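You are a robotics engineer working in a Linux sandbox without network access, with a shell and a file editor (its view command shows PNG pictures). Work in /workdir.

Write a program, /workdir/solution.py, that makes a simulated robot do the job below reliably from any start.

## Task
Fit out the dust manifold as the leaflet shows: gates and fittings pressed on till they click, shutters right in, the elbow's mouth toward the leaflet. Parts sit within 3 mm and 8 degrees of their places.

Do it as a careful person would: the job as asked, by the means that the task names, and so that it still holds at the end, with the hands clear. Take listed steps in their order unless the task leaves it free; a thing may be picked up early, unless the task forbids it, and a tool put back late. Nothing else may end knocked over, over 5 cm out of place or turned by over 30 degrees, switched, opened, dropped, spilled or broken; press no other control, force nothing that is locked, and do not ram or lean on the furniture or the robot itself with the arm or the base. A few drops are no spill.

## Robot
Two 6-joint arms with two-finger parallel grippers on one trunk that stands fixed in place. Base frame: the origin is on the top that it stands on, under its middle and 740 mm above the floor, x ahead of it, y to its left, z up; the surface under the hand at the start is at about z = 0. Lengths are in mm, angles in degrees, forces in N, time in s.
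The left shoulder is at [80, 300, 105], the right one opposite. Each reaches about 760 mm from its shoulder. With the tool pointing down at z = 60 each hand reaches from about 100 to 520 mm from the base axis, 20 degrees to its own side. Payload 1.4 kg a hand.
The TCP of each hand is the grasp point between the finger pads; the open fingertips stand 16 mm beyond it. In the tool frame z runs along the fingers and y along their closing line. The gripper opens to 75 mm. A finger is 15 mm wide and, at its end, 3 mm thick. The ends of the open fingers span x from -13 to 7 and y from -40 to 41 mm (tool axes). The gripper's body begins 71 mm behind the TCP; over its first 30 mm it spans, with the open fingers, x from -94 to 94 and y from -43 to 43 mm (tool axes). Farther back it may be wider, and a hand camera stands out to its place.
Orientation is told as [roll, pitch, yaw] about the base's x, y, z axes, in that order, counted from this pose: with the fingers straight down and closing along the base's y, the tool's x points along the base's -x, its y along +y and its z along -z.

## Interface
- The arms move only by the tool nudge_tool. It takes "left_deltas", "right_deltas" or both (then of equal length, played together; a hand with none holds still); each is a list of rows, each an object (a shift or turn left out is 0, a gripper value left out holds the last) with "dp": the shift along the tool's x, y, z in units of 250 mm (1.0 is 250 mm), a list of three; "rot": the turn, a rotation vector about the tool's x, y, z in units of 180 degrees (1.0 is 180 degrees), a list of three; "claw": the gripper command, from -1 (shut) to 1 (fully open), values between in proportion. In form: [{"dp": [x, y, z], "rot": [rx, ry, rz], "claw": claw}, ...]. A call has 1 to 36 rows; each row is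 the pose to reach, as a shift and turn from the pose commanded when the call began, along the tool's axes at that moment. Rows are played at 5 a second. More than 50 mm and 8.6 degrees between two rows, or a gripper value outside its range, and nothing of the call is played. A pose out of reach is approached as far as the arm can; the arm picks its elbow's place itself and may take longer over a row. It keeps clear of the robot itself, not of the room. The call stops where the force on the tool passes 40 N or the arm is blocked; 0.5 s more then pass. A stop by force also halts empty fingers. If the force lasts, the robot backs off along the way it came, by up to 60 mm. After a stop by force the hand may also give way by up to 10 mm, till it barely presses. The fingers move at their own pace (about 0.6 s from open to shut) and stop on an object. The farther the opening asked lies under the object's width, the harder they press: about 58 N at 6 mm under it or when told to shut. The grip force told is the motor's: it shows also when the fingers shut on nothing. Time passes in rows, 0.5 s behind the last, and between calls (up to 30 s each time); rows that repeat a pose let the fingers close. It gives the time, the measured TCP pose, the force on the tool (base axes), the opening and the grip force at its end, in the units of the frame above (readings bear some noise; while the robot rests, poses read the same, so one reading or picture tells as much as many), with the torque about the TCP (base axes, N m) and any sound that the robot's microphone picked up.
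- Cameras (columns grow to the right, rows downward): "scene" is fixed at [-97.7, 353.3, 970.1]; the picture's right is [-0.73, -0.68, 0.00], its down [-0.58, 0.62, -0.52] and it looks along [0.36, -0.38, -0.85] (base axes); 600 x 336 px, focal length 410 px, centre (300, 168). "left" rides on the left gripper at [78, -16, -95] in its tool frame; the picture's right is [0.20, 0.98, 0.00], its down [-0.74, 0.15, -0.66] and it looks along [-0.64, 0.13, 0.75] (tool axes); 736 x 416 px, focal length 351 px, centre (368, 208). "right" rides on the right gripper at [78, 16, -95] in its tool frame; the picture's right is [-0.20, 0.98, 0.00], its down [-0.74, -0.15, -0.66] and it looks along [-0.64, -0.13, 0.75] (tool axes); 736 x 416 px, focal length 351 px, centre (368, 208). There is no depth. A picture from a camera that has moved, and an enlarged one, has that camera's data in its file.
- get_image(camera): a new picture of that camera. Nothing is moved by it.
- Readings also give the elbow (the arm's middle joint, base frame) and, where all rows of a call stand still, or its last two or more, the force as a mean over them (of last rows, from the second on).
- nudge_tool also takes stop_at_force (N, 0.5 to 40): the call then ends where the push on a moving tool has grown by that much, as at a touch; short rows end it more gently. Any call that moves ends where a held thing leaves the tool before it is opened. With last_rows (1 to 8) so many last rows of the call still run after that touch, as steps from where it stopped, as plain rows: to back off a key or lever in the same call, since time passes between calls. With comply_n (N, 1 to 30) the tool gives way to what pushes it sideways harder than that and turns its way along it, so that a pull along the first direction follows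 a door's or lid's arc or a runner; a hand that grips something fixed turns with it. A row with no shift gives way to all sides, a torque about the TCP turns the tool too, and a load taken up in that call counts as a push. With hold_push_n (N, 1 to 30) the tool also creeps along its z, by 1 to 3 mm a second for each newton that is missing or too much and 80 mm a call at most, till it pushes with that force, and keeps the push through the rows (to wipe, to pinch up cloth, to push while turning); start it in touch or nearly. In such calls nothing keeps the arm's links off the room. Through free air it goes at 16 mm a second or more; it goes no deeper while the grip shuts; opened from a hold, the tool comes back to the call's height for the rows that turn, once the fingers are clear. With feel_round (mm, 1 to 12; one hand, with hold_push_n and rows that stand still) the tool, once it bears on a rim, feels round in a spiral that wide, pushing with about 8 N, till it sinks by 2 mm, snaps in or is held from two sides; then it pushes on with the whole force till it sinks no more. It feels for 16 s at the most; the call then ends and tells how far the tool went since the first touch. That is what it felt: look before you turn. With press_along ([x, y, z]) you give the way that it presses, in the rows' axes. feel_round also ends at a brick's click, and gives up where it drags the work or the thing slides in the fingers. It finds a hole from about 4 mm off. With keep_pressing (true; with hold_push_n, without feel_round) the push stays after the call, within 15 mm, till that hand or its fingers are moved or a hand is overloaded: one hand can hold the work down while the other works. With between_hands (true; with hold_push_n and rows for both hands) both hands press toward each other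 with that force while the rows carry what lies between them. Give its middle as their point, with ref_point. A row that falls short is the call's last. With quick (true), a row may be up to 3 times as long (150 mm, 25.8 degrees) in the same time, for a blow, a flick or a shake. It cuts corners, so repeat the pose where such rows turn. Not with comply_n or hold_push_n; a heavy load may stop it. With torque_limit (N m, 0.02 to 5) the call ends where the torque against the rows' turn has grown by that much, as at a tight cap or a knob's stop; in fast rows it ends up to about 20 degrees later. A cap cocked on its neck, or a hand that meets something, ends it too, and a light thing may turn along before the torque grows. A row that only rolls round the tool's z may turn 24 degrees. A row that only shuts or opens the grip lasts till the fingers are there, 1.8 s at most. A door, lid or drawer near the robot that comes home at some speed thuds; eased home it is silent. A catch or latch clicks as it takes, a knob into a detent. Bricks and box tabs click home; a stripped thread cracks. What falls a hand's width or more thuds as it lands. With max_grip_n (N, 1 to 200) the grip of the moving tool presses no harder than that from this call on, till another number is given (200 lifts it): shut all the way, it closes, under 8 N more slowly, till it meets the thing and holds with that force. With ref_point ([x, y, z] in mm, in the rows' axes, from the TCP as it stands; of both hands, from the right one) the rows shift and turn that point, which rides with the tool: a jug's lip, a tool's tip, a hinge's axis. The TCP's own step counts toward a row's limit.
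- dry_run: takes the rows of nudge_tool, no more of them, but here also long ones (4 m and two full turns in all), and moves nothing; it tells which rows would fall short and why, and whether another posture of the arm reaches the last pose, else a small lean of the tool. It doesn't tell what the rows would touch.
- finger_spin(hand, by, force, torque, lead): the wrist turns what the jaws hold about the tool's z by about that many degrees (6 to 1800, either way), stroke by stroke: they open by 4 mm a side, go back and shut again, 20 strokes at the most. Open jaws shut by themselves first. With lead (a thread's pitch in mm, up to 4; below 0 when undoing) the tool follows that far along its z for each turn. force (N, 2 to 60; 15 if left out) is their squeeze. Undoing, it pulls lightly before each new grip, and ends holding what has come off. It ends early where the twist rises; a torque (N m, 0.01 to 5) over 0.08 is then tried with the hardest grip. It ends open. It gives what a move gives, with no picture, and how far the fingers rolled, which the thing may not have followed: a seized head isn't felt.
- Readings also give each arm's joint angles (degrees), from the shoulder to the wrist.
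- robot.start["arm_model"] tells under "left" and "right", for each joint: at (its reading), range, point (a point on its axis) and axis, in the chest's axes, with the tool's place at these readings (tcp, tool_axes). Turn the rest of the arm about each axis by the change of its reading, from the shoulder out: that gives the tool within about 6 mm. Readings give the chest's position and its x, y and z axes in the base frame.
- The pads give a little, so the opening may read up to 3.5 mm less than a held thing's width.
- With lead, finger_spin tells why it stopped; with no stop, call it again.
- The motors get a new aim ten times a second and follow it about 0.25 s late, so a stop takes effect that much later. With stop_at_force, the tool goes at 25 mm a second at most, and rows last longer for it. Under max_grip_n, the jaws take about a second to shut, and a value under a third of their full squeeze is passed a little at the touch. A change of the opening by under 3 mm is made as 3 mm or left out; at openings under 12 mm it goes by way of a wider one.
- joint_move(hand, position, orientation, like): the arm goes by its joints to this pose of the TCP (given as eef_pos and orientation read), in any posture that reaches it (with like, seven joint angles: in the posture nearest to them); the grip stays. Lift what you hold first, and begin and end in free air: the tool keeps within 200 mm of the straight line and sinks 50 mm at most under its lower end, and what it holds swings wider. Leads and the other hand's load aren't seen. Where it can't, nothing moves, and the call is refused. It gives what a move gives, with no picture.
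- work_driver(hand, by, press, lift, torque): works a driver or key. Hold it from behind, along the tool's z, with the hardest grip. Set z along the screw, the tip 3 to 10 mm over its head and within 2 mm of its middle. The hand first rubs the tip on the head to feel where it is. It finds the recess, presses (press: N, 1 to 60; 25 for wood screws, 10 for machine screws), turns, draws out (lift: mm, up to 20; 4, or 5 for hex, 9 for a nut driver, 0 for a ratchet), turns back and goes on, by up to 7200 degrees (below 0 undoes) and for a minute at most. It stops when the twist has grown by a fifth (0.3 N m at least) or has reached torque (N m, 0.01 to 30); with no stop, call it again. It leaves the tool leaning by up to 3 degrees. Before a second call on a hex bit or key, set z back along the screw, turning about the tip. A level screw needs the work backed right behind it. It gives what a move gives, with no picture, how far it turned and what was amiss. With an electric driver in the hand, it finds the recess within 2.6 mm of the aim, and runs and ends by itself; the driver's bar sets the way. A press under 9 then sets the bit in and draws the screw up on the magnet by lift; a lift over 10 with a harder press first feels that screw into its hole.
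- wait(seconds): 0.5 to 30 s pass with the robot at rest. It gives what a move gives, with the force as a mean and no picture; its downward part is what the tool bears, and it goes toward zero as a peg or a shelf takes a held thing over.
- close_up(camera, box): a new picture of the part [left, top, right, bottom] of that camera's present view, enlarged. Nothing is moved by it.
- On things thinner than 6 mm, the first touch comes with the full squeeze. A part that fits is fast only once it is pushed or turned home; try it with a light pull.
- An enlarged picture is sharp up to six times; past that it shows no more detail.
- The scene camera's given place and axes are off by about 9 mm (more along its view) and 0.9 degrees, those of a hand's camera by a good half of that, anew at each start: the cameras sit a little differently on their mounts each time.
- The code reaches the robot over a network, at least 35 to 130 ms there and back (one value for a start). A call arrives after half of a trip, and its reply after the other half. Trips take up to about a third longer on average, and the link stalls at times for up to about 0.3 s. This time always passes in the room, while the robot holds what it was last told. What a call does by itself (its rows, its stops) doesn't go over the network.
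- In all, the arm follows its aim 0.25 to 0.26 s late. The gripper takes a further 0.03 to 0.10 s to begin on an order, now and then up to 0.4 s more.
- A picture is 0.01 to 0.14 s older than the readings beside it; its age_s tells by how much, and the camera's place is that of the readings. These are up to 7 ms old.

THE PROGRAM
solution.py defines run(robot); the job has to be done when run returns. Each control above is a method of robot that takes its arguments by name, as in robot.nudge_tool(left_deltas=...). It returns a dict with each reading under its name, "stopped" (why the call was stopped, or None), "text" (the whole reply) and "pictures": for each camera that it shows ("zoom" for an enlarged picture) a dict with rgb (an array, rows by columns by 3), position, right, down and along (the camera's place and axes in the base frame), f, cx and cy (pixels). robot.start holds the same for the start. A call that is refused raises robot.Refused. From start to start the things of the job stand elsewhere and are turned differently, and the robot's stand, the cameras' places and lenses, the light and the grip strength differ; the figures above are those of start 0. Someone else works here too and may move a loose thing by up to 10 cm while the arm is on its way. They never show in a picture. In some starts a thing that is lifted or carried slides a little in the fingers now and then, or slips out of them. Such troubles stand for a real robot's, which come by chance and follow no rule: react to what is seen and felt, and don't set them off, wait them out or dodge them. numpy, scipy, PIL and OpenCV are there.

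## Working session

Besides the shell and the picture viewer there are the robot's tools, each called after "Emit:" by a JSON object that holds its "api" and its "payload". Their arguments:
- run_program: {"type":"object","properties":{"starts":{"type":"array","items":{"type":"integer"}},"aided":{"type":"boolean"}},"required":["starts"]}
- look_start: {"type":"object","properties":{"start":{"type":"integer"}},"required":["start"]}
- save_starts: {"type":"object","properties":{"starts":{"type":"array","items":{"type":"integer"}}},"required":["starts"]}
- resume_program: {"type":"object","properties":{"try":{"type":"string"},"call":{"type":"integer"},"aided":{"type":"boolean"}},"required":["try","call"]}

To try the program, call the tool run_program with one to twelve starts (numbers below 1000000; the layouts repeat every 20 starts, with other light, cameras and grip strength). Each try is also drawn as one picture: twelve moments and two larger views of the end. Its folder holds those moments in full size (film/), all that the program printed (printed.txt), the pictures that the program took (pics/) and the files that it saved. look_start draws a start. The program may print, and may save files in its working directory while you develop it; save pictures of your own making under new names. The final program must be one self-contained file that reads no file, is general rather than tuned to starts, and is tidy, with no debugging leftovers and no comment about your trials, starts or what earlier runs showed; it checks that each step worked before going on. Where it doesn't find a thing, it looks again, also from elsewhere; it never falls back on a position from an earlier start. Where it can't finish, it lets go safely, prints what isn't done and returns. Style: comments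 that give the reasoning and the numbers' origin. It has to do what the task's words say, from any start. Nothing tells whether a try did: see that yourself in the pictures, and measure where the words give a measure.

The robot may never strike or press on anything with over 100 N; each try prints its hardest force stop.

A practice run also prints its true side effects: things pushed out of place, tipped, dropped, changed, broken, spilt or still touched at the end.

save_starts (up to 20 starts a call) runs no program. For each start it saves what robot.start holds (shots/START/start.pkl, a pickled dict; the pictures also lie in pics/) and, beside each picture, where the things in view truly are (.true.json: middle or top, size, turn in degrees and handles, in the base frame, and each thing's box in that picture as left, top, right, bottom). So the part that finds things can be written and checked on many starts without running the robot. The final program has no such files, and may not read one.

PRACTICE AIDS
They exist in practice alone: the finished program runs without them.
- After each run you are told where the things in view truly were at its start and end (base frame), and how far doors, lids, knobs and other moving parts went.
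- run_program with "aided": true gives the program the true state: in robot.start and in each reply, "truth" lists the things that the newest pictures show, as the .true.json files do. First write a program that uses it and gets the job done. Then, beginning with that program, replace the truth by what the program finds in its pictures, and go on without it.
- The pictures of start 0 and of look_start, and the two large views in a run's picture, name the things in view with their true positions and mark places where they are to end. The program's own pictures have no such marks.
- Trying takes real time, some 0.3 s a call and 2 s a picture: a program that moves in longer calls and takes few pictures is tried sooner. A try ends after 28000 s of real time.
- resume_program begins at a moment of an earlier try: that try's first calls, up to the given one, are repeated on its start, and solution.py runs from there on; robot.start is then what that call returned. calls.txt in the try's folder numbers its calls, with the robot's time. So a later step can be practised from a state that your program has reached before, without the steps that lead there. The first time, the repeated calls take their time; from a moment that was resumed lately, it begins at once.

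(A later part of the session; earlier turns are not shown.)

View /workdir/tmp/m2.png

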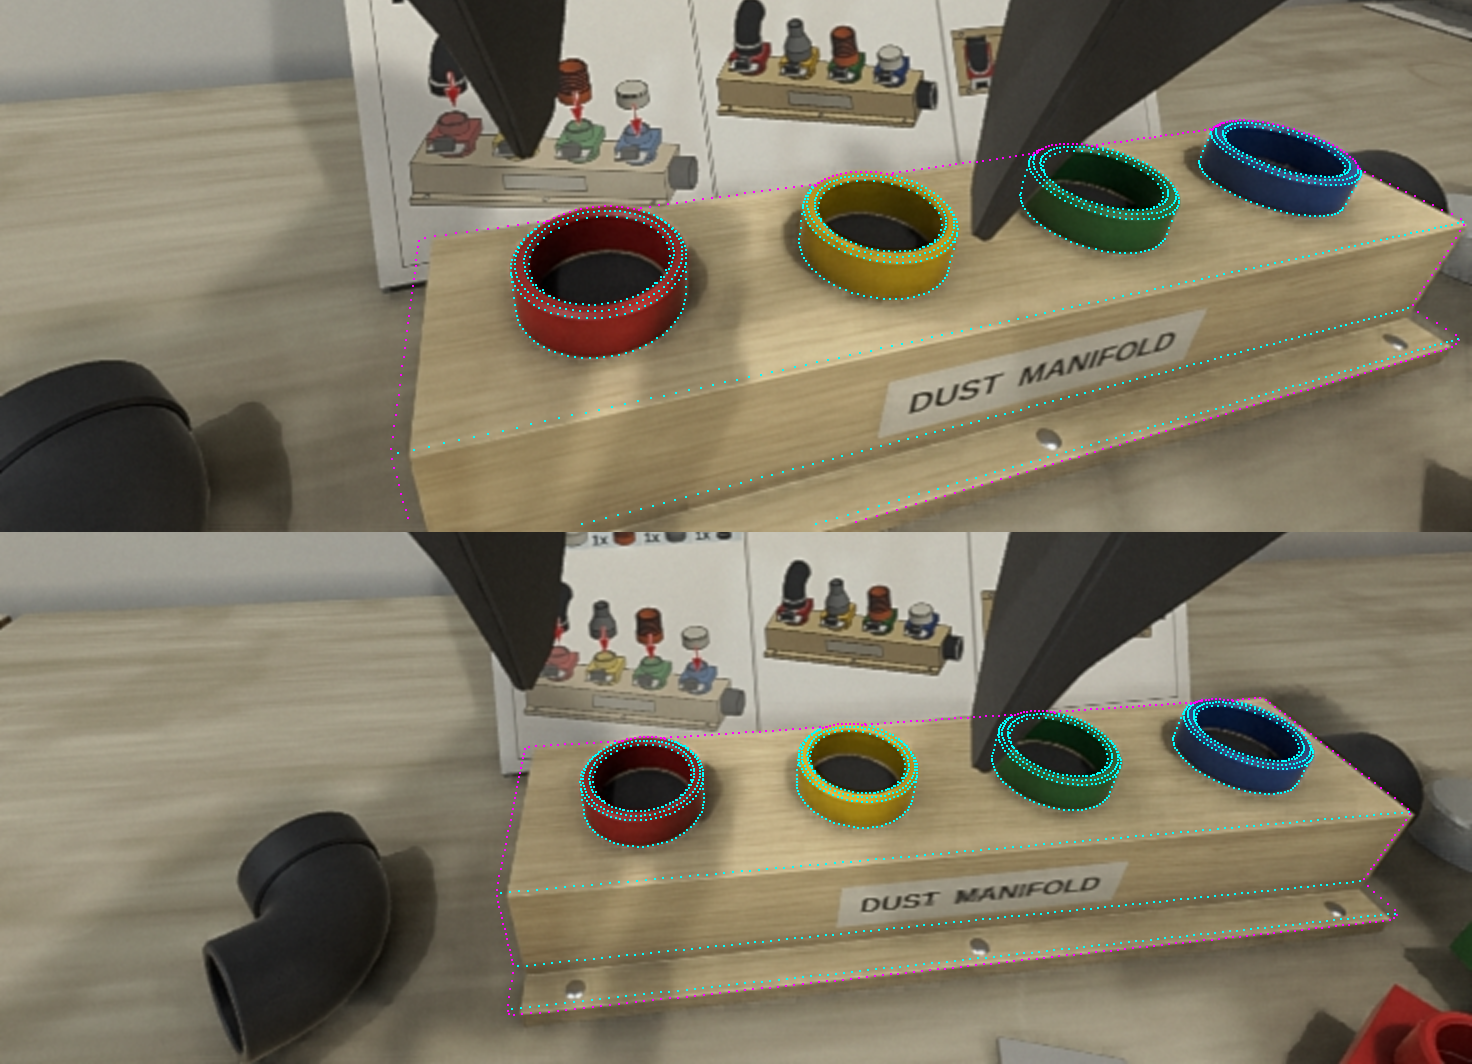

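```bash
cd /workdir && ls -la . src exp tmp runs && cat src/kin.py
```

```text
.:
total 60
drwxr-xr-x  9 agent agent 4096 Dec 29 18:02 .
drwxr-xr-x 22 root  root  4096 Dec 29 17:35 ..
-rw-r--r--  1 agent agent  461 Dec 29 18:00 dump.py
drwxr-xr-x  2 agent agent 4096 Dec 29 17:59 exp
-rw-r--r--  1 agent agent  554 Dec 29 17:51 lib.py
-rw-r--r--  1 agent agent  641 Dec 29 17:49 mont.py
drwxr-xr-x  2 agent agent 4096 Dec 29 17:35 pics
drwxr-xr-x  8 agent agent 4096 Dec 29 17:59 runs
drwxr-xr-x 22 agent agent 4096 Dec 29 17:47 shots
-rw-r--r--  1 agent agent 8094 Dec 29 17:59 solution.py
drwxr-xr-x  2 agent agent 4096 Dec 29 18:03 src
drwxr-xr-x  3 agent agent 4096 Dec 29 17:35 start0
drwxr-xr-x  4 agent agent 4096 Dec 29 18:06 tmp

exp:
total 24
drwxr-xr-x 2 agent agent 4096 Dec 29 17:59 .
drwxr-xr-x 9 agent agent 4096 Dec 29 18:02 ..
-rw-r--r-- 1 agent agent 2757 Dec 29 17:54 base.py
-rw-r--r-- 1 agent agent 1884 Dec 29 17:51 e1.py
-rw-r--r-- 1 agent agent 1455 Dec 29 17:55 e2.py
-rw-r--r-- 1 agent agent 1601 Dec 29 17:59 e3.py

runs:
total 32
drwxr-xr-x 8 agent agent 4096 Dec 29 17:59 .
drwxr-xr-x 9 agent agent 4096 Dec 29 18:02 ..
drwxr-xr-x 3 agent agent 4096 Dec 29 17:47 002_start1
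drwxr-xr-x 4 agent agent 4096 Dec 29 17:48 003_start10
drwxr-xr-x 4 agent agent 4096 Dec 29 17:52 004_start10
drwxr-xr-x 4 agent agent 4096 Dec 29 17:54 005_start10
drwxr-xr-x 4 agent agent 4096 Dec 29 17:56 006_start10
drwxr-xr-x 4 agent agent 4096 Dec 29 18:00 007_start10

src:
total 32
drwxr-xr-x 2 agent agent 4096 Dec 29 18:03 .
drwxr-xr-x 9 agent agent 4096 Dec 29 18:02 ..
-rw-r--r-- 1 agent agent  856 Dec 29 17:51 dev.py
-rw-r--r-- 1 agent agent 2880 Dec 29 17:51 kin.py
-rw-r--r-- 1 agent agent 2759 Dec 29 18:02 mesh.py
-rw-r--r-- 1 agent agent 2045 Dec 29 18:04 shapes0.py
-rw-r--r-- 1 agent agent 5018 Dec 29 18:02 vis.py

tmp:
total 15760
drwxr-xr-x 4 agent agent    4096 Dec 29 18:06 .
drwxr-xr-x 9 agent agent    4096 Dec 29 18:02 ..
-rw-r--r-- 1 agent agent    1044 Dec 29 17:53 a1.py
-rw-r--r-- 1 agent agent     350 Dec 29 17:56 a2.py
-rw-r--r-- 1 agent agent     543 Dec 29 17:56 a3.py
-rw-r--r-- 1 agent agent     528 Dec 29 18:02 f1.py
-rw-r--r-- 1 agent agent     979 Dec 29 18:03 f2.py
-rw-r--r-- 1 agent agent    1293 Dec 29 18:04 f3.py
-rw-r--r-- 1 agent agent    2067 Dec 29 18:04 f4.py
-rw-r--r-- 1 agent agent    2316 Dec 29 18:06 f5.py
-rw-r--r-- 1 agent agent    3808 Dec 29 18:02 fitlib.py
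-rw-r--r-- 1 agent agent    1882 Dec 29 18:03 gM.pkl
-rw-r--r-- 1 agent agent    1246 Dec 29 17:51 k0.py
-rw-r--r-- 1 agent agent 2222500 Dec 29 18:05 m.png
-rw-r--r-- 1 agent agent 1572002 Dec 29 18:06 m2.png
-rw-r--r-- 1 agent agent    1082 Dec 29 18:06 mM.pkl
-rw-r--r-- 1 agent agent    3897 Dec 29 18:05 oM.pkl
-rw-r--r-- 1 agent agent 2422091 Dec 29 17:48 sc0.png
-rw-r--r-- 1 agent agent 2505743 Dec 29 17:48 sc1.png
-rw-r--r-- 1 agent agent 2400824 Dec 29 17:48 sc2.png
-rw-r--r-- 1 agent agent 2412023 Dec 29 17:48 sc3.png
-rw-r--r-- 1 agent agent 2513815 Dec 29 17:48 sc4.png
-rw-r--r-- 1 agent agent    7292 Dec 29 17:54 t.py
drwxr-xr-x 2 agent agent    4096 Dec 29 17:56 v5
drwxr-xr-x 2 agent agent    4096 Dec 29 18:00 v7
import numpy as np
from scipy.spatial.transform import Rotation

def rx(a):
    c, s = np.cos(np.radians(a)), np.sin(np.radians(a))
    return np.array([[1, 0, 0], [0, c, -s], [0, s, c]])
def ry(a):
    c, s = np.cos(np.radians(a)), np.sin(np.radians(a))
    return np.array([[c, 0, s], [0, 1, 0], [-s, 0, c]])
def rz(a):
    c, s = np.cos(np.radians(a)), np.sin(np.radians(a))
    return np.array([[c, -s, 0], [s, c, 0], [0, 0, 1]])
def pose(R=None, p=None):
    T = np.eye(4)
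    if R is not None: T[:3, :3] = R
    if p is not None: T[:3, 3] = p
    return T
def inv(T):
    return pose(T[:3, :3].T, -T[:3, :3].T @ T[:3, 3])
def rotvec(R):
    return np.degrees(Rotation.from_matrix(R).as_rotvec())
def rotmat(v):
    return Rotation.from_rotvec(np.radians(v)).as_matrix()
DOWN = np.diag([-1.0, 1.0, -1.0])
def from_rpy(o): return rz(o[2]) @ ry(o[1]) @ rx(o[0]) @ DOWN
def to_rpy(R): return Rotation.from_matrix(R @ DOWN).as_euler('xyz', degrees=True)
SIDE = {'left': 1, 'right': -1}
def joints_of(hand, q):
    s = SIDE[hand]
    return np.array([-s * q[0], q[1], q[3], q[4], s * (q[5] - 90), s * q[6]])
def joints_to(hand, a):
    s = SIDE[hand]
    return [-s * a[0], a[1], 0.0, a[2], a[3], s * a[4] + 90, s * a[5]]
def chain(hand, a):
    R = rz(a[0]); base = np.array([60.0, 300.0 * SIDE[hand], 105.0])
    sh = base + R @ [20, 0, 0]
    el = sh + R @ ry(a[1]) @ [0, 0, 264]
    wr = el + R @ ry(a[1] + a[2] - 90) @ [245, 0, 60]
    R4 = R @ ry(a[1] + a[2] + a[3] - 180)
    w = wr + R4 @ [0, 0, -74]
    R5 = R4 @ rx(a[4])
    Rt = R5 @ rz(a[5]) @ DOWN
    pts = [base, sh, el, wr, w, w]
    axes = [np.array([0, 0, 1.0]), R[:, 1], R[:, 1], R[:, 1], R4[:, 0], R5[:, 2]]
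    return pose(Rt, w + Rt @ [44, 0, 166.3]), np.array(pts), np.array(axes)
def fk(hand, a): return chain(hand, a)[0]
def limits(hand):
    lo = np.array([-148 if hand == 'right' else -173, -88, 2, -88, -88, -118.0])
    hi = np.array([173 if hand == 'right' else 148, 118, 175, 88, 88, 118.0])
    return lo, hi
def ik(hand, T):
    Rt = T[:3, :3]
    w = T[:3, 3] - Rt @ [44, 0, 166.3] - [60, 300 * SIDE[hand], 105]
    a1 = np.degrees(np.arctan2(w[1], w[0]))
    M = rz(-a1) @ Rt @ DOWN
    a5 = np.degrees(np.arcsin(np.clip(-M[1, 2], -1, 1)))
    ph = np.degrees(np.arctan2(M[0, 2], M[2, 2]))
    a6 = np.degrees(np.arctan2(M[1, 0], M[1, 1]))
    r = np.hypot(w[0], w[1]) - 20 + 74 * np.sin(np.radians(ph))
    z = w[2] + 74 * np.cos(np.radians(ph))
    L1, L2 = 264.0, np.hypot(245, 60)
    c = (r * r + z * z - L1 * L1 - L2 * L2) / (2 * L1 * L2)
    if abs(c) > 1: return None
    b = np.arccos(c)
    a2 = np.degrees(np.arctan2(r, z) - np.arctan2(L2 * np.sin(b), L1 + L2 * np.cos(b)))
    a3 = np.degrees(b + np.arctan2(60, 245))
    return np.array([a1, a2, a3, ph + 180 - a2 - a3, a5, a6])
def tool(p, heading=0, tilt=0, roll=0):
    return pose(rz(heading) @ ry(-tilt) @ rz(roll) @ DOWN, p)
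```

```bash
cd /workdir && cat src/dev.py src/mesh.py src/vis.py src/shapes0.py
```

```text
import pickle as _pickle, time as _time, os as _os
class Rec:
    """development only: logs every call and reply"""
    def __init__(s, robot):
        s._r = robot; s.start = robot.start; s.Refused = robot.Refused; s.n = 0
        s.f = open('log.pkl', 'wb'); s.put('start', {}, robot.start)
    def put(s, name, kw, r):
        r = dict(r)
        if 'pictures' in r:
            import cv2
            r['pictures'] = {c: dict(p, rgb=cv2.imencode('.png', p['rgb'])[1].tobytes()) for c, p in r['pictures'].items()}
        _pickle.dump((s.n, name, kw, r), s.f); s.f.flush()
    def note(s, tag, **kw):
        _pickle.dump((s.n, 'note:' + tag, kw, {}), s.f); s.f.flush()
    def __getattr__(s, name):
        fn = getattr(s._r, name)
        def call(**kw):
            s.n += 1
            r = fn(**kw); s.put(name, kw, r); return r
        return call
class Mesh:
    """Triangles (for hiding) and short pieces of their edges (for fitting)."""

    def __init__(self, *solids):
        tris, pieces = [], []
        for corners, faces in solids:
            tri = np.asarray(corners, float)[np.asarray(faces)]
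            normal = np.cross(tri[:, 1] - tri[:, 0], tri[:, 2] - tri[:, 0])
            area = np.linalg.norm(normal, axis=1)
            tri, normal = tri[area > 1e-6], normal[area > 1e-6] / area[area > 1e-6, None]
            tris.append(tri)
            edges = {}
            for t, n in zip(np.round(tri, 4), normal):
                for i in range(3):
                    edges.setdefault(tuple(sorted((tuple(t[i]), tuple(t[i - 1])))), []).append(n)
            for (a, b), ns in edges.items():
                bend = ns[0] @ ns[1] if len(ns) > 1 else -1.0
                if bend > 0.99999:
                    continue
                a, b = np.array(a), np.array(b)
                length = np.linalg.norm(b - a)
                count = int(np.ceil(length / 3.2))
                for k in range(count):
                    pieces.append(np.r_[a + (b - a) * (k + 0.5) / count, (b - a) / length, ns[0], ns[-1], bend < 0.94, len(ns) == 1])
        self.tris = np.concatenate(tris)
        self.normals = np.cross(self.tris[:, 1] - self.tris[:, 0], self.tris[:, 2] - self.tris[:, 0])
        e = np.array(pieces)
        self.at, self.along, self.n1, self.n2 = e[:, 0:3], e[:, 3:6], e[:, 6:9], e[:, 9:12]
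        self.crease, self.seam = e[:, 12] > 0, e[:, 13] > 0
        self.corners = np.unique(np.round(self.tris.reshape(-1, 3), 3), axis=0)


def loft(rings, caps=False):
    """Skin over closed rings of equally many points; each runs anticlockwise about the way to the next."""
    rings = np.asarray(rings, float)
    m, n = rings.shape[:2]
    faces = []
    for i in range(m - 1):
        for j in range(n):
            a, b = i * n + j, i * n + (j + 1) % n
            faces += [(a, b, b + n), (a, b + n, a + n)]
    if caps:
        last = (m - 1) * n
        faces += [(0, j + 1, j) for j in range(1, n - 1)] + [(last, last + j, last + j + 1) for j in range(1, n - 1)]
    return rings.reshape(-1, 3), faces


def circle(r, z, n=40):
    a = np.arange(n) * 2 * np.pi / n
    return np.c_[r * np.cos(a), r * np.sin(a), np.full(n, z)]


def lathe(profile, n=40):
    return loft([circle(r, z, n) for r, z in profile])


def oblong(x0, x1, y0, y1, z):
    return [(x0, y0, z), (x1, y0, z), (x1, y1, z), (x0, y1, z)]


def block(x0, x1, y0, y1, z0, z1):
    return loft([oblong(x0, x1, y0, y1, z0), oblong(x0, x1, y0, y1, z1)], caps=True)


def apply(T, points):
    return np.asarray(points, float) @ T[:3, :3].T + T[:3, 3]


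def moved(T, solid):
    return apply(T, solid[0]), solid[1]
import cv2

class View:
    def __init__(self, picture):
        self.rgb = picture['rgb']
        self.f, self.centre = picture['f'], np.array([picture['cx'] - 0.5, picture['cy'] - 0.5])
        R = np.c_[picture['right'], picture['down'], picture['along']]
        u, _, v = np.linalg.svd(R)
        self.T = pose(u @ v, picture['position'])
        self.size = np.array(self.rgb.shape[1::-1])
        self.smooth = cv2.GaussianBlur(self.rgb.astype(np.float32), (0, 0), 0.8)
        self.blind = np.zeros(self.rgb.shape[:2], np.uint8)

    def project(self, c):
        return c[..., :2] / np.maximum(c[..., 2:], 1e-3) * self.f + self.centre

    def inside(self, uv, margin=3):
        ok = np.all((uv > margin) & (uv < self.size - 1 - margin), axis=-1)
        i = np.clip(uv, 0, self.size - 1).astype(int)
        return ok & (self.blind[i[..., 1], i[..., 0]] == 0)


def facing(mesh, M):
    """The triangles that face the camera, in the camera's frame (M: the mesh's pose in it)."""
    eye = inv(M)[:3, 3]
    tri = apply(M, mesh.tris[np.einsum('ij,ij->i', eye - mesh.tris[:, 0], mesh.normals) > 0])
    return tri[tri[:, :, 2].min(1) > 5]


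def covered(rays, depths, tris):
    """Which rays (x/z, y/z) meet one of the triangles nearer than the given depths."""
    if not len(tris) or not len(rays):
        return np.zeros(len(rays), bool)
    flat = tris[:, :, :2] / tris[:, :, 2:]
    tris = tris[np.all((flat.max(1) > rays.min(0)) & (flat.min(1) < rays.max(0)), axis=1)]
    det = np.linalg.det(tris)
    tris = tris[np.abs(det) > 1e-3]
    w = np.linalg.inv(tris).astype(np.float32)
    ray = np.c_[rays, np.ones(len(rays))].astype(np.float32)
    a, b, c = (ray @ w[:, :, k].T for k in range(3))
    return np.any((np.minimum(np.minimum(a, b), c) >= 0) & ((a + b + c) * depths[:, None] > 1), axis=1)


class Edges:
    """The pieces of a mesh's edges that a view shows."""

    def __init__(self, view, mesh, M, others=(), most=500):
        sight = inv(M)[:3, 3] - mesh.at
        sight /= np.linalg.norm(sight, axis=1)[:, None]
        f1, f2 = np.einsum('ij,ij->i', sight, mesh.n1), np.einsum('ij,ij->i', sight, mesh.n2)
        outline = f1 * f2 < 0
        c = apply(M, mesh.at)
        end_on = np.abs(np.einsum('ij,ij->i', sight, mesh.along)) > 0.93
        i = np.flatnonzero((outline | (mesh.crease & (f1 > 0))) & ~end_on & (c[:, 2] > 20) & view.inside(view.project(c)))
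        if len(i) > most:
            i = i[np.linspace(0, len(i) - 1, most).astype(int)]
        own = facing(mesh, M)
        tris = np.concatenate([own] + [facing(m, P) for m, P in others])
        i = i[~covered(c[i, :2] / c[i, 2:], c[i, 2] - 0.7, tris)]
        self.index, self.at, self.along = i, mesh.at[i], mesh.along[i].copy()
        uv, normal = self.place(view, M)
        # an edge is on the rim of the picture of the thing where the thing lies on one side of it only
        c = c[i]
        far = np.full(len(i), 1e6)
        sides = [covered(c[:, :2] / c[:, 2:] + s * normal * 0.8 / c[:, 2:], far, own) for s in (1, -1)]
        self.rim = sides[0] != sides[1]
        self.along[sides[0] & self.rim] *= -1

    def place(self, view, M):
        c = apply(M, self.at)
        uv = view.project(c)
        t = view.project(c + 0.1 * self.along @ M[:3, :3].T) - uv
        t /= np.maximum(np.linalg.norm(t, axis=1), 1e-9)[:, None]
        return uv, np.c_[t[:, 1], -t[:, 0]]

    def jacobian(self, view, M, normal, pivot):
        """Pixels along the normal per mm of shift and per degree of turn about the pivot (camera axes)."""
        c = apply(M, self.at)
        g = np.c_[normal, -np.einsum('ij,ij->i', normal, c[:, :2]) / c[:, 2]] * (view.f / c[:, 2:])
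        return np.c_[g, np.radians(np.cross(c - pivot, g))]


def profiles(image, uv, normal, steps, spread):
    """The image along each normal, averaged over a short way along the edge."""
    side = np.c_[-normal[:, 1], normal[:, 0]]
    total = 0
    for s in (-spread, 0, spread):
        p = (uv[:, None] + steps[None, :, None] * normal[:, None] + s * side[:, None]).astype(np.float32)
        total = total + cv2.remap(image, p[..., 0], p[..., 1], cv2.INTER_LINEAR, borderMode=cv2.BORDER_REPLICATE)
    return total / 3


def edge_peaks(view, uv, normal, reach, spread):
    """Places (pixels along the normal) and strengths (0..1) of the picture's edges near each point."""
    steps = np.arange(-np.ceil(reach) - 2, np.ceil(reach) + 2.1)
    p = profiles(view.smooth, uv, normal, steps, spread)
    level = (p[:, 2:] + p[:, :-2]).mean(2) / 2 + 40
    d = p[:, 2:] - p[:, :-2]
    g = np.linalg.norm(d, axis=2)
    a, b, c = g[:, :-2], g[:, 1:-1], g[:, 2:]
    peak = (b > a) & (b >= c)
    where = steps[2:-2] + np.where(peak, 0.5 * (a - c) / np.minimum(a - 2 * b + c, -1e-6), 0)
    contrast = b / level[:, 1:-1]
    strength = np.where(peak & (contrast > 0.03), contrast / (contrast + 0.12), 0)
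    return where, strength, d[:, 1:-1]


def shifted(M, x, pivot):
    R = rotmat(x[3:])
    return pose(R, pivot + x[:3] - R @ pivot) @ M
def rim(ri,ro,z,c,ci=None):
    ci=c if ci is None else ci
    return [(ro,z-c),(ro-c,z),(ri+ci,z),(ri,z-ci)]
def gate_mesh(r=20.05,ri=16,ch=1.2,z0=15.1,z1=31.9,H=49.25,x0=-30,x1=30,w=28,sz=23.3,mh=3.75,mw=24.6,sh=2.4,sw=23.4,sd=1.4):
    def slot(x,hw,hh): return [(x,-hw,sz-hh),(x,hw,sz-hh),(x,hw,sz+hh),(x,-hw,sz+hh)]
    def face(x): return [(x,-w,z0),(x,w,z0),(x,w,z1),(x,-w,z1)]
    body=loft([slot(x0+12,sw,sh),slot(x0+sd,sw,sh),slot(x0,mw,mh),face(x0),face(x1)],caps=True)
    return Mesh(body,lathe([(r,z1)]+rim(ri,r,H,ch)+[(ri,z1)]),lathe([(ri,z0),(ri,ch),(ri+ch,0),(r-ch,0),(r,ch),(r,z0)]))
def shutter_mesh(w=23,L=76,t=4,hx0=1,hx1=11,hw=12,H=20):
    return Mesh(block(0,L,-w,w,0,t),block(hx0,hx1,-hw,hw,t,H))
def manifold_mesh(pitch=85,top=60,rh=15,ro=24.5,ri=20.4,ch=1.2,cho=1.2,hw=38,y0=-172,y1=172,fw=52,fh=8,zi=0.5):
    s=[block(-hw,hw,y0,y1,fh,top),block(-fw,fw,y0,y1,0,fh)]
    for k in range(4):
        s.append(moved(pose(None,[0,(1.5-k)*pitch,top]),lathe([(ro,0)]+rim(ri,ro,rh,cho,ch)+[(ri,zi)])))
    return Mesh(*s)
def socket(r,ri,c,d): return [(0,d),(ri,d),(ri,c),(ri+c,0),(r-c,0),(r,c)]
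def cap_mesh(r=24.5,H=24,ch=1.2,c=1.2): return Mesh(lathe(socket(r,20.4,c,18)+[(r,H-ch),(r-ch,H),(0,H)]))
def cuff_mesh(r=24.5,H=54,h=18,c=1.2,ct=1.2,rr=23,zr=51,rt=21.5,ri=18,ci=.5):
    return Mesh(lathe([(ri,h),(20.4,h)]+socket(r,20.4,c,h)[2:]+[(r,h-c),(r-c,h),(rr,h),(rr,zr),(rt,H),(ri,H),(ri,h)]))
def reducer_mesh(r=24.5,H=62,h=18,c=1.2,c2=.6,rc=23.5,zn=42,rn=14,ri=11,rs=20.4):
    return Mesh(lathe(socket(r,rs,c,h)+[(r,h-c2),(rc,h),(rn,zn),(rn,H),(ri,H),(ri,zn),(0,zn)]))
def elbow_mesh(r=24.5,h=18,c=1.2,c2=1.2,rt=22.5,Rb=26,zm=51.5,xm=43.5,ri=18.5,d=6,cm=1):
    rings=[circle(rt,h,32)]
    for a in np.linspace(0,90,11):
        rings.append(apply(pose(None,[Rb,0,zm-Rb])@pose(ry(a))@pose(None,[-Rb,0,0]),circle(rt,0,32)))
    E=pose(ry(90),[xm,0,zm])
    rings+=[apply(E,circle(a,b,32)) for a,b in rim(ri,rt,0,cm)+[(ri,-d),(0,-d)]]
    return Mesh(lathe(socket(r,20.4,c,h-1)+[(r,h-c2),(r-c2,h),(rt,h)]),loft(rings))
```

```bash
cd /workdir && cat tmp/fitlib.py exp/base.py exp/e3.py tmp/f5.py lib.py dump.py mont.py
```

```text
import sys; sys.path.insert(0,'/workdir')
from lib import *
import time
for f in ('src/kin.py','src/mesh.py','src/vis.py','src/shapes0.py','exp/base.py'): exec(open('/workdir/'+f).read())
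def views(run):
    out=[];last=None;nm=''
    for n,name,kw,r in load(run):
        if 'left_eef_pos' in r: last=r
        if name=='note:view': nm=kw['name']
        if name in('close_up','get_image'):
            v=View(list(r['pictures'].values())[0]);v.name=nm;v.hand=kw['camera'];v.r=last;v.truth=r.get('truth');out.append(v)
    return out
def draw(v,items,scale=1):
    im=cv2.resize(v.rgb,None,fx=scale,fy=scale,interpolation=cv2.INTER_CUBIC) if scale!=1 else v.rgb.copy()
    for mesh,M in items:
        e=Edges(v,mesh,M,[(m,P) for m,P in items if m is not mesh or P is not M],3000);uv,n=e.place(v,M)
        for p,r in zip(uv,e.rim):
            q=np.round((p+.5)*scale-.5).astype(int); im[q[1]:q[1]+1+(scale>1),q[0]:q[0]+1+(scale>1)]=(255,0,255) if r else (0,255,255)
    return im[::-1,::-1] if v.hand!='scene' else im
def save(ims,out,cols=2):
    H=max(i.shape[0] for i in ims);W=max(i.shape[1] for i in ims);rows=(len(ims)+cols-1)//cols
    M=np.zeros((H*rows,W*cols,3),np.uint8)
    for k,i in enumerate(ims): M[k//cols*H:k//cols*H+i.shape[0],k%cols*W:k%cols*W+i.shape[1]]=i
    cv2.imwrite(out,M[:,:,::-1])
def match(v,e,M,sig,rimonly=False):
    uv,n=e.place(v,M);px=v.f/apply(M,e.at)[:,2];s=np.maximum(sig*px,.5)
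    wh,st,d=edge_peaks(v,uv,n,3*s.max(),max(1,px.mean()*.6))
    w=st*np.exp(-.5*(wh/s[:,None])**2);k=w.argmax(1);i=np.arange(len(k))
    W=w[i,k]
    if rimonly: W=W*np.where(e.rim,1,.3)
    return n,wh[i,k],W,px
def fit(v,mesh,M,sigs=(6,4,3,2,1.5,1,.7,.5,.35,.25),prior=(15,5),others=()):
    for sig in sigs:
        e=Edges(v,mesh,M,others)
        for _ in range(3):
            n,r,W,px=match(v,e,M,sig,sig>.9);pv=apply(M,e.at).mean(0);J=e.jacobian(v,M,n,pv);W=W/(px*sig)**2
            x=np.linalg.solve(J.T@(J*W[:,None])+np.diag([prior[0]**-2]*3+[prior[1]**-2]*3)*20,J.T@(W*r));M=shifted(M,x,pv)
    n,r,W,px=match(v,e,M,.3)
    return M,W.mean()
def search(v,mesh,M,rng=25,step=5,tries=6):
    e=Edges(v,mesh,M,(),200);c=[]
    for dx in np.arange(-rng,rng+1,step/2):
        for dy in np.arange(-rng,rng+1,step/2):
            P=pose(None,[dx,dy,0])@M;n,r,W,px=match(v,e,P,1.5,True);c.append((W.mean(),dx,dy))
    c.sort(reverse=True)
    return max([fit(v,mesh,pose(None,[dx,dy,0])@M,(2,1.5,1,.7,.5,.35,.25)) for _,dx,dy in c[:tries]],key=lambda t:t[1])
def bundle(vs,Ms,build,p,free,iters=8,sig=.3,others=None):
    p=dict(p)
    for it in range(iters):
        mesh=build(**p);pert=[build(**dict(p,**{k:p[k]+.001})) for k in free]
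        nf=len(free);Hs=np.eye(nf)*1.;g=np.zeros(nf);keep=[]
        sg=sig*(2.5 if it<2 else 1.5 if it<4 else 1)
        for j,v in enumerate(vs):
            M=Ms[j];e=Edges(v,mesh,M,others[j] if others else (),1500);n,r,W,px=match(v,e,M,sg);pv=apply(M,e.at).mean(0);J=e.jacobian(v,M,n,pv);W=W/(px*sg)**2
            uv=v.project(apply(M,e.at))
            from scipy.spatial import cKDTree
            Jp=np.array([np.clip(((v.project(apply(M,m.at[cKDTree(m.at).query(e.at)[1]]))-uv)*n).sum(1)/.001,-3*px,3*px) for m in pert]).T
            A=J.T@(J*W[:,None])+np.eye(6)*.1;B=J.T@(Jp*W[:,None]);b=J.T@(W*r)
            Hs+=Jp.T@(Jp*W[:,None])-B.T@np.linalg.solve(A,B);g+=Jp.T@(W*r)-B.T@np.linalg.solve(A,b);keep.append((A,B,b,pv))
        d=np.linalg.solve(Hs,g)
        for k,x in zip(free,d): p[k]+=x
        for j,(A,B,b,pv) in enumerate(keep): Ms[j]=shifted(Ms[j],np.linalg.solve(A,b-B@d),pv)
    sd=np.sqrt(np.diag(np.linalg.inv(Hs)))
    print(' '.join(f'{k}={p[k]:.2f}({s:.2f})' for k,s in zip(free,sd)))
    return p,Ms
import inspect
def defaults(f): return {k:float(q.default) for k,q in inspect.signature(f).parameters.items()}
np.set_printoptions(precision=2,suppress=True,linewidth=170)
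def read(r,h): return pose(from_rpy(r[h+'_orientation']), r[h+'_eef_pos'])
def camT(p): return pose(np.c_[p['right'],p['down'],p['along']],p['position'])
def mount(h):
    s=SIDE[h]
    al=np.array([-.643,.133*s,.754]);al/=np.linalg.norm(al);ri=np.array([.203*s,.979,0]);ri-=al*(ri@al);ri/=np.linalg.norm(ri)
    return pose(np.c_[ri,np.cross(al,ri),al],[77.8,-16*s,-95])
def ok(h,a,m=3):
    if a is None: return False
    lo,hi=limits(h); lo[2]=25
    return bool(np.all(a>lo+m)&np.all(a<hi-m))
class A:
    def __init__(s,robot,h,T):
        s.robot=robot;s.h=h
        s.r=robot.joint_move(hand=h,position=list(map(float,T[:3,3])),orientation=list(map(float,to_rpy(T[:3,:3]))))
        s.C=T
    def play(s,Ts,claw=None,**kw):
        for i in range(0,len(Ts),36):
            I=inv(s.C);rows=[]
            for T in Ts[i:i+36]:
                D=I@T;rows.append({'dp':list(map(float,D[:3,3]/250)),'rot':list(map(float,rotvec(D[:3,:3])/180))})
                if claw is not None: rows[-1]['claw']=claw
            s.r=s.robot.nudge_tool(**{s.h+'_deltas':rows},**kw);s.C=T
            if s.r['stopped']: print('STOP',s.r['stopped'])
        return s.r
    def jpath(s,A,B):
        a,b=ik(s.h,A),ik(s.h,B);n=1
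        while True:
            Ts=[fk(s.h,a+(b-a)*k/n) for k in range(n+1)]
            if all(np.linalg.norm(x[:3,3]-y[:3,3])<40 and np.linalg.norm(rotvec(x[:3,:3].T@y[:3,:3]))<8 for x,y in zip(Ts,Ts[1:])): return Ts[1:]
            n+=1
    def lpath(s,A,B,step=30):
        v=rotvec(A[:3,:3].T@B[:3,:3]);d=B[:3,3]-A[:3,3];n=int(max(1,np.ceil(np.linalg.norm(d)/step),np.ceil(np.linalg.norm(v)/7)))
        return [pose(A[:3,:3]@rotmat(v*k/n),A[:3,3]+d*k/n) for k in range(1,n+1)]
    def go(s,T,up=0,hold=2):
        way=[s.C]
        for W in (s.C,T):
            U=pose(None,[0,0,up])@W
            if up and ok(s.h,ik(s.h,U)): way.append(U)
        way.append(T)
        Ts=sum([s.jpath(a,b) for a,b in zip(way,way[1:])],[])
        return s.play(Ts+[T]*hold)
    def zoom(s,target,half,T=None):
        c=inv(read(s.r,s.h)@mount(s.h))@np.r_[target,1]
        u,v=368+351.1*c[0]/c[2],208+351.1*c[1]/c[2];w=351.1*half/c[2]
        return s.robot.close_up(camera=s.h,box=[int(max(0,u-w)),int(max(0,v-w)),int(min(736,u+w)),int(min(416,v+w))])
def view(h,target,az,el,d,off=27,roll=0):
    dirv=np.array([np.cos(np.radians(el))*np.cos(np.radians(az)),np.cos(np.radians(el))*np.sin(np.radians(az)),-np.sin(np.radians(el))])
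    T=tool([0,0,0],az,90-el-off,roll)
    T[:3,3]=np.array(target)-d*dirv-T[:3,:3]@mount(h)[:3,3]
    return T
def low(T):
    P=np.array([[0,0,16],[94,43,-71],[94,-43,-71],[-94,43,-71],[-94,-43,-71],[0,41,16],[0,-41,16]])
    return (P@T[:3,:3].T+T[:3,3])
def extra(r): return [l for l in r['text'].split('\n') if not l.startswith(('left_','right_','chest','time_s')) and 'allow a turn' not in l]
def run(robot):
    robot=Rec(robot)
    home={h:tool([330,300*SIDE[h],200],0,20) for h in SIDE}
    arms={h:A(robot,h,home[h]) for h in SIDE}
    L,R=arms['left'],arms['right']
    R.go(tool([330,-120,200],75,62))
    for roll in (0,45,90,-45,-90):
        T=tool([320,170,110],-25,0); T=T@pose(None,[-44,0,0])@pose(rz(roll))@pose(None,[44,0,0])
        print(roll,ik('left',T))
        L.go(T); robot.note('view',name='grip'); robot.close_up(camera='right',box=[130,20,600,290]); robot.get_image(camera='right')
    L.play([L.C]*5,claw=-1);robot.note('view',name='grip'); robot.close_up(camera='right',box=[130,20,600,290])
    L.go(home['left']);R.go(home['right'])
    for h in SIDE:
        a=arms[h]
        a.go(tool([380,330*SIDE[h],150],10*SIDE[h],30))
        for c in (1,0.33,-0.33,-1):
            r=a.play([a.C]*6,claw=c);print(c,r[h+'_grip_width'],r[h+'_finger_force']);robot.note('view',name='fing');robot.get_image(camera=h)
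    # press on the table
    h='left';a=L
    for T in (tool([480,400,60],10,30),):
        a.go(T)
        for z in (40,30,20,15,10,5,0,-5,-10,-15,-20,-25,-30,-40,-50,-30,-10,10,30):
            N=pose(T[:3,:3],[T[0,3],T[1,3],z]); r=a.play(a.lpath(a.C,N,5)+[N]*2)
            print(z,r[h+'_eef_pos'],r[h+'_orientation'],joints_of(h,r[h+'_joint angles'])-ik(h,N),r[h+'_wrist_force'],r[h+'_ft_torque'],extra(r))
            if z in (30,-10,-30): robot.note('view',name='press');robot.get_image(camera=h)
        a.go(T)
exec(open('/workdir/tmp/fitlib.py').read())
from scipy.optimize import least_squares
HUE={'red':0,'yellow':48,'green':125,'blue':218}
def blobs(v,c):
    hsv=cv2.cvtColor(v.smooth/255,cv2.COLOR_RGB2HSV);d=np.abs((hsv[...,0]-HUE[c]+180)%360-180)
    m=((d<{'red':10,'yellow':8}.get(c,25))&(hsv[...,1]>{'yellow':.7}.get(c,.5))&(hsv[...,2]>.1)).astype(np.uint8)
    n,l,st,ce=cv2.connectedComponentsWithStats(m);return [np.array([s[0]+s[2]/2,s[1]+s[3]/2]) for s in st[1:] if s[4]>300]
def maninit(v,W):
    M=inv(v.T)@W;P=np.array([[0,(1.5-k)*88,68] for k in range(4)]);uv=v.project(apply(M,P));obs=[]
    for k,c in enumerate(HUE):
        b=blobs(v,c)
        if b:
            q=min(b,key=lambda q:np.linalg.norm(q-uv[k]))
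            if np.linalg.norm(q-uv[k])<70: obs.append((k,q))
    def res(x):
        uv=v.project(apply(shifted(M,x,np.array([0,0,120.])),P));return np.r_[np.concatenate([(uv[k]-q)/2 for k,q in obs]),x[:3]/10,x[3:]/4]
    return shifted(M,least_squares(res,np.zeros(6),loss='soft_l1').x,np.array([0,0,120.]))
if __name__=='__main__':
  V=views('006');vs=[v for v in V if v.name=='man']
  def rings(pitch=88,rh=16,ro=24.5,ri=20.4,ch=1.2,cho=1.2,zi=1):
    return Mesh(*[moved(pose(None,[0,(1.5-k)*pitch,60]),lathe([(ro,0)]+rim(ri,ro,rh,cho,ch)+[(ri,zi)])) for k in range(4)])
  p=defaults(rings);m=rings()
  Ms=[maninit(v,pose(rz(2),[478,8,0])) for v in vs]
  for k in range(2):
    m=rings(**p);Ms=[max([fit(v,m,shifted(M,np.random.randn(6)*[1,1,3,1,1,1]*(i>0),M[:3,3]),(3,2,1.5,1,.7,.5,.35,.25)) for i in range(5)],key=lambda t:t[1])[0] for v,M in zip(vs,Ms)]
    p,Ms=bundle(vs,Ms,rings,p,['pitch','rh','ri','zi'],sig=.5 if k==0 else .3)
  q=defaults(manifold_mesh);q.update(p);q.update(hw=40,y0=-180,y1=180,fw=54)
  for sig in (1.5,.8,.4):
    q2,_=bundle(vs,list(Ms),manifold_mesh,q,['hw','y0','y1','fw','fh','top'],sig=sig);q=q2
  m=manifold_mesh(**q);Ms=[fit(v,m,M@pose(None,[0,0,60-q['top']]),(1,.7,.5,.3))[0] for v,M in zip(vs,Ms)]
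  q,Ms=bundle(vs,Ms,manifold_mesh,q,['pitch','rh','hw','y0','y1','fw','fh','top'],sig=.3);m=manifold_mesh(**q)
  for v,M in zip(vs,Ms): D=v.T@M;print(fit(v,m,M,(.3,))[1],D[:3,3],Rotation.from_matrix(D[:3,:3]).as_euler('xyz',degrees=True))
  pickle.dump(Ms,open('tmp/mM.pkl','wb'))
  save([draw(vs[j],[(m,Ms[j])],2)[300:] for j in (1,5)],'tmp/m2.png',1)
import pickle,cv2,numpy as np,glob,sys
sys.path.insert(0,'/workdir/src')
np.set_printoptions(precision=2,suppress=True,linewidth=170)
def load(run,decode=True):
    f=glob.glob(f'/workdir/runs/{run}*/**/log.pkl',recursive=True)[0]
    out=[]
    with open(f,'rb') as h:
        while True:
            try: e=pickle.load(h)
            except EOFError: break
            if decode:
              for p in e[3].get('pictures',{}).values():
                p['rgb']=cv2.imdecode(np.frombuffer(p['rgb'],np.uint8),1)
            out.append(e)
    return out
import sys,os,shutil
from lib import *
L=load(sys.argv[1]);d=f'tmp/v{int(sys.argv[1][:3])}';shutil.rmtree(d,ignore_errors=True);os.makedirs(d)
k=0;nm=''
for n,name,kw,r in L:
    if name=='note:view': nm=kw['name']
    if name in('close_up','get_image'):
        for c,p in r['pictures'].items():
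            im=p['rgb'][:,:,::-1]
            cv2.imwrite(f'{d}/{k:02d}_{nm}.png',im if kw['camera']=='scene' else im[::-1,::-1]);k+=1
print(sorted(os.listdir(d)))
import sys
from PIL import Image, ImageDraw
def mont(files,out,cols=3,w=None):
    ims=[Image.open(f).convert('RGB') for f in files]
    if w: ims=[i.resize((w,int(i.height*w/i.width)),Image.LANCZOS) for i in ims]
    W=max(i.width for i in ims);H=max(i.height for i in ims)
    rows=(len(ims)+cols-1)//cols
    M=Image.new('RGB',(W*min(cols,len(ims)),H*rows))
    for k,(i,f) in enumerate(zip(ims,files)):
        ImageDraw.Draw(i).text((2,2),f.split('/')[-1],fill=(255,0,255))
        M.paste(i,((k%cols)*W,(k//cols)*H))
    M.save(out)
if __name__=='__main__':
    mont(sys.argv[4:],sys.argv[1],int(sys.argv[2]),int(sys.argv[3]) or None)
```

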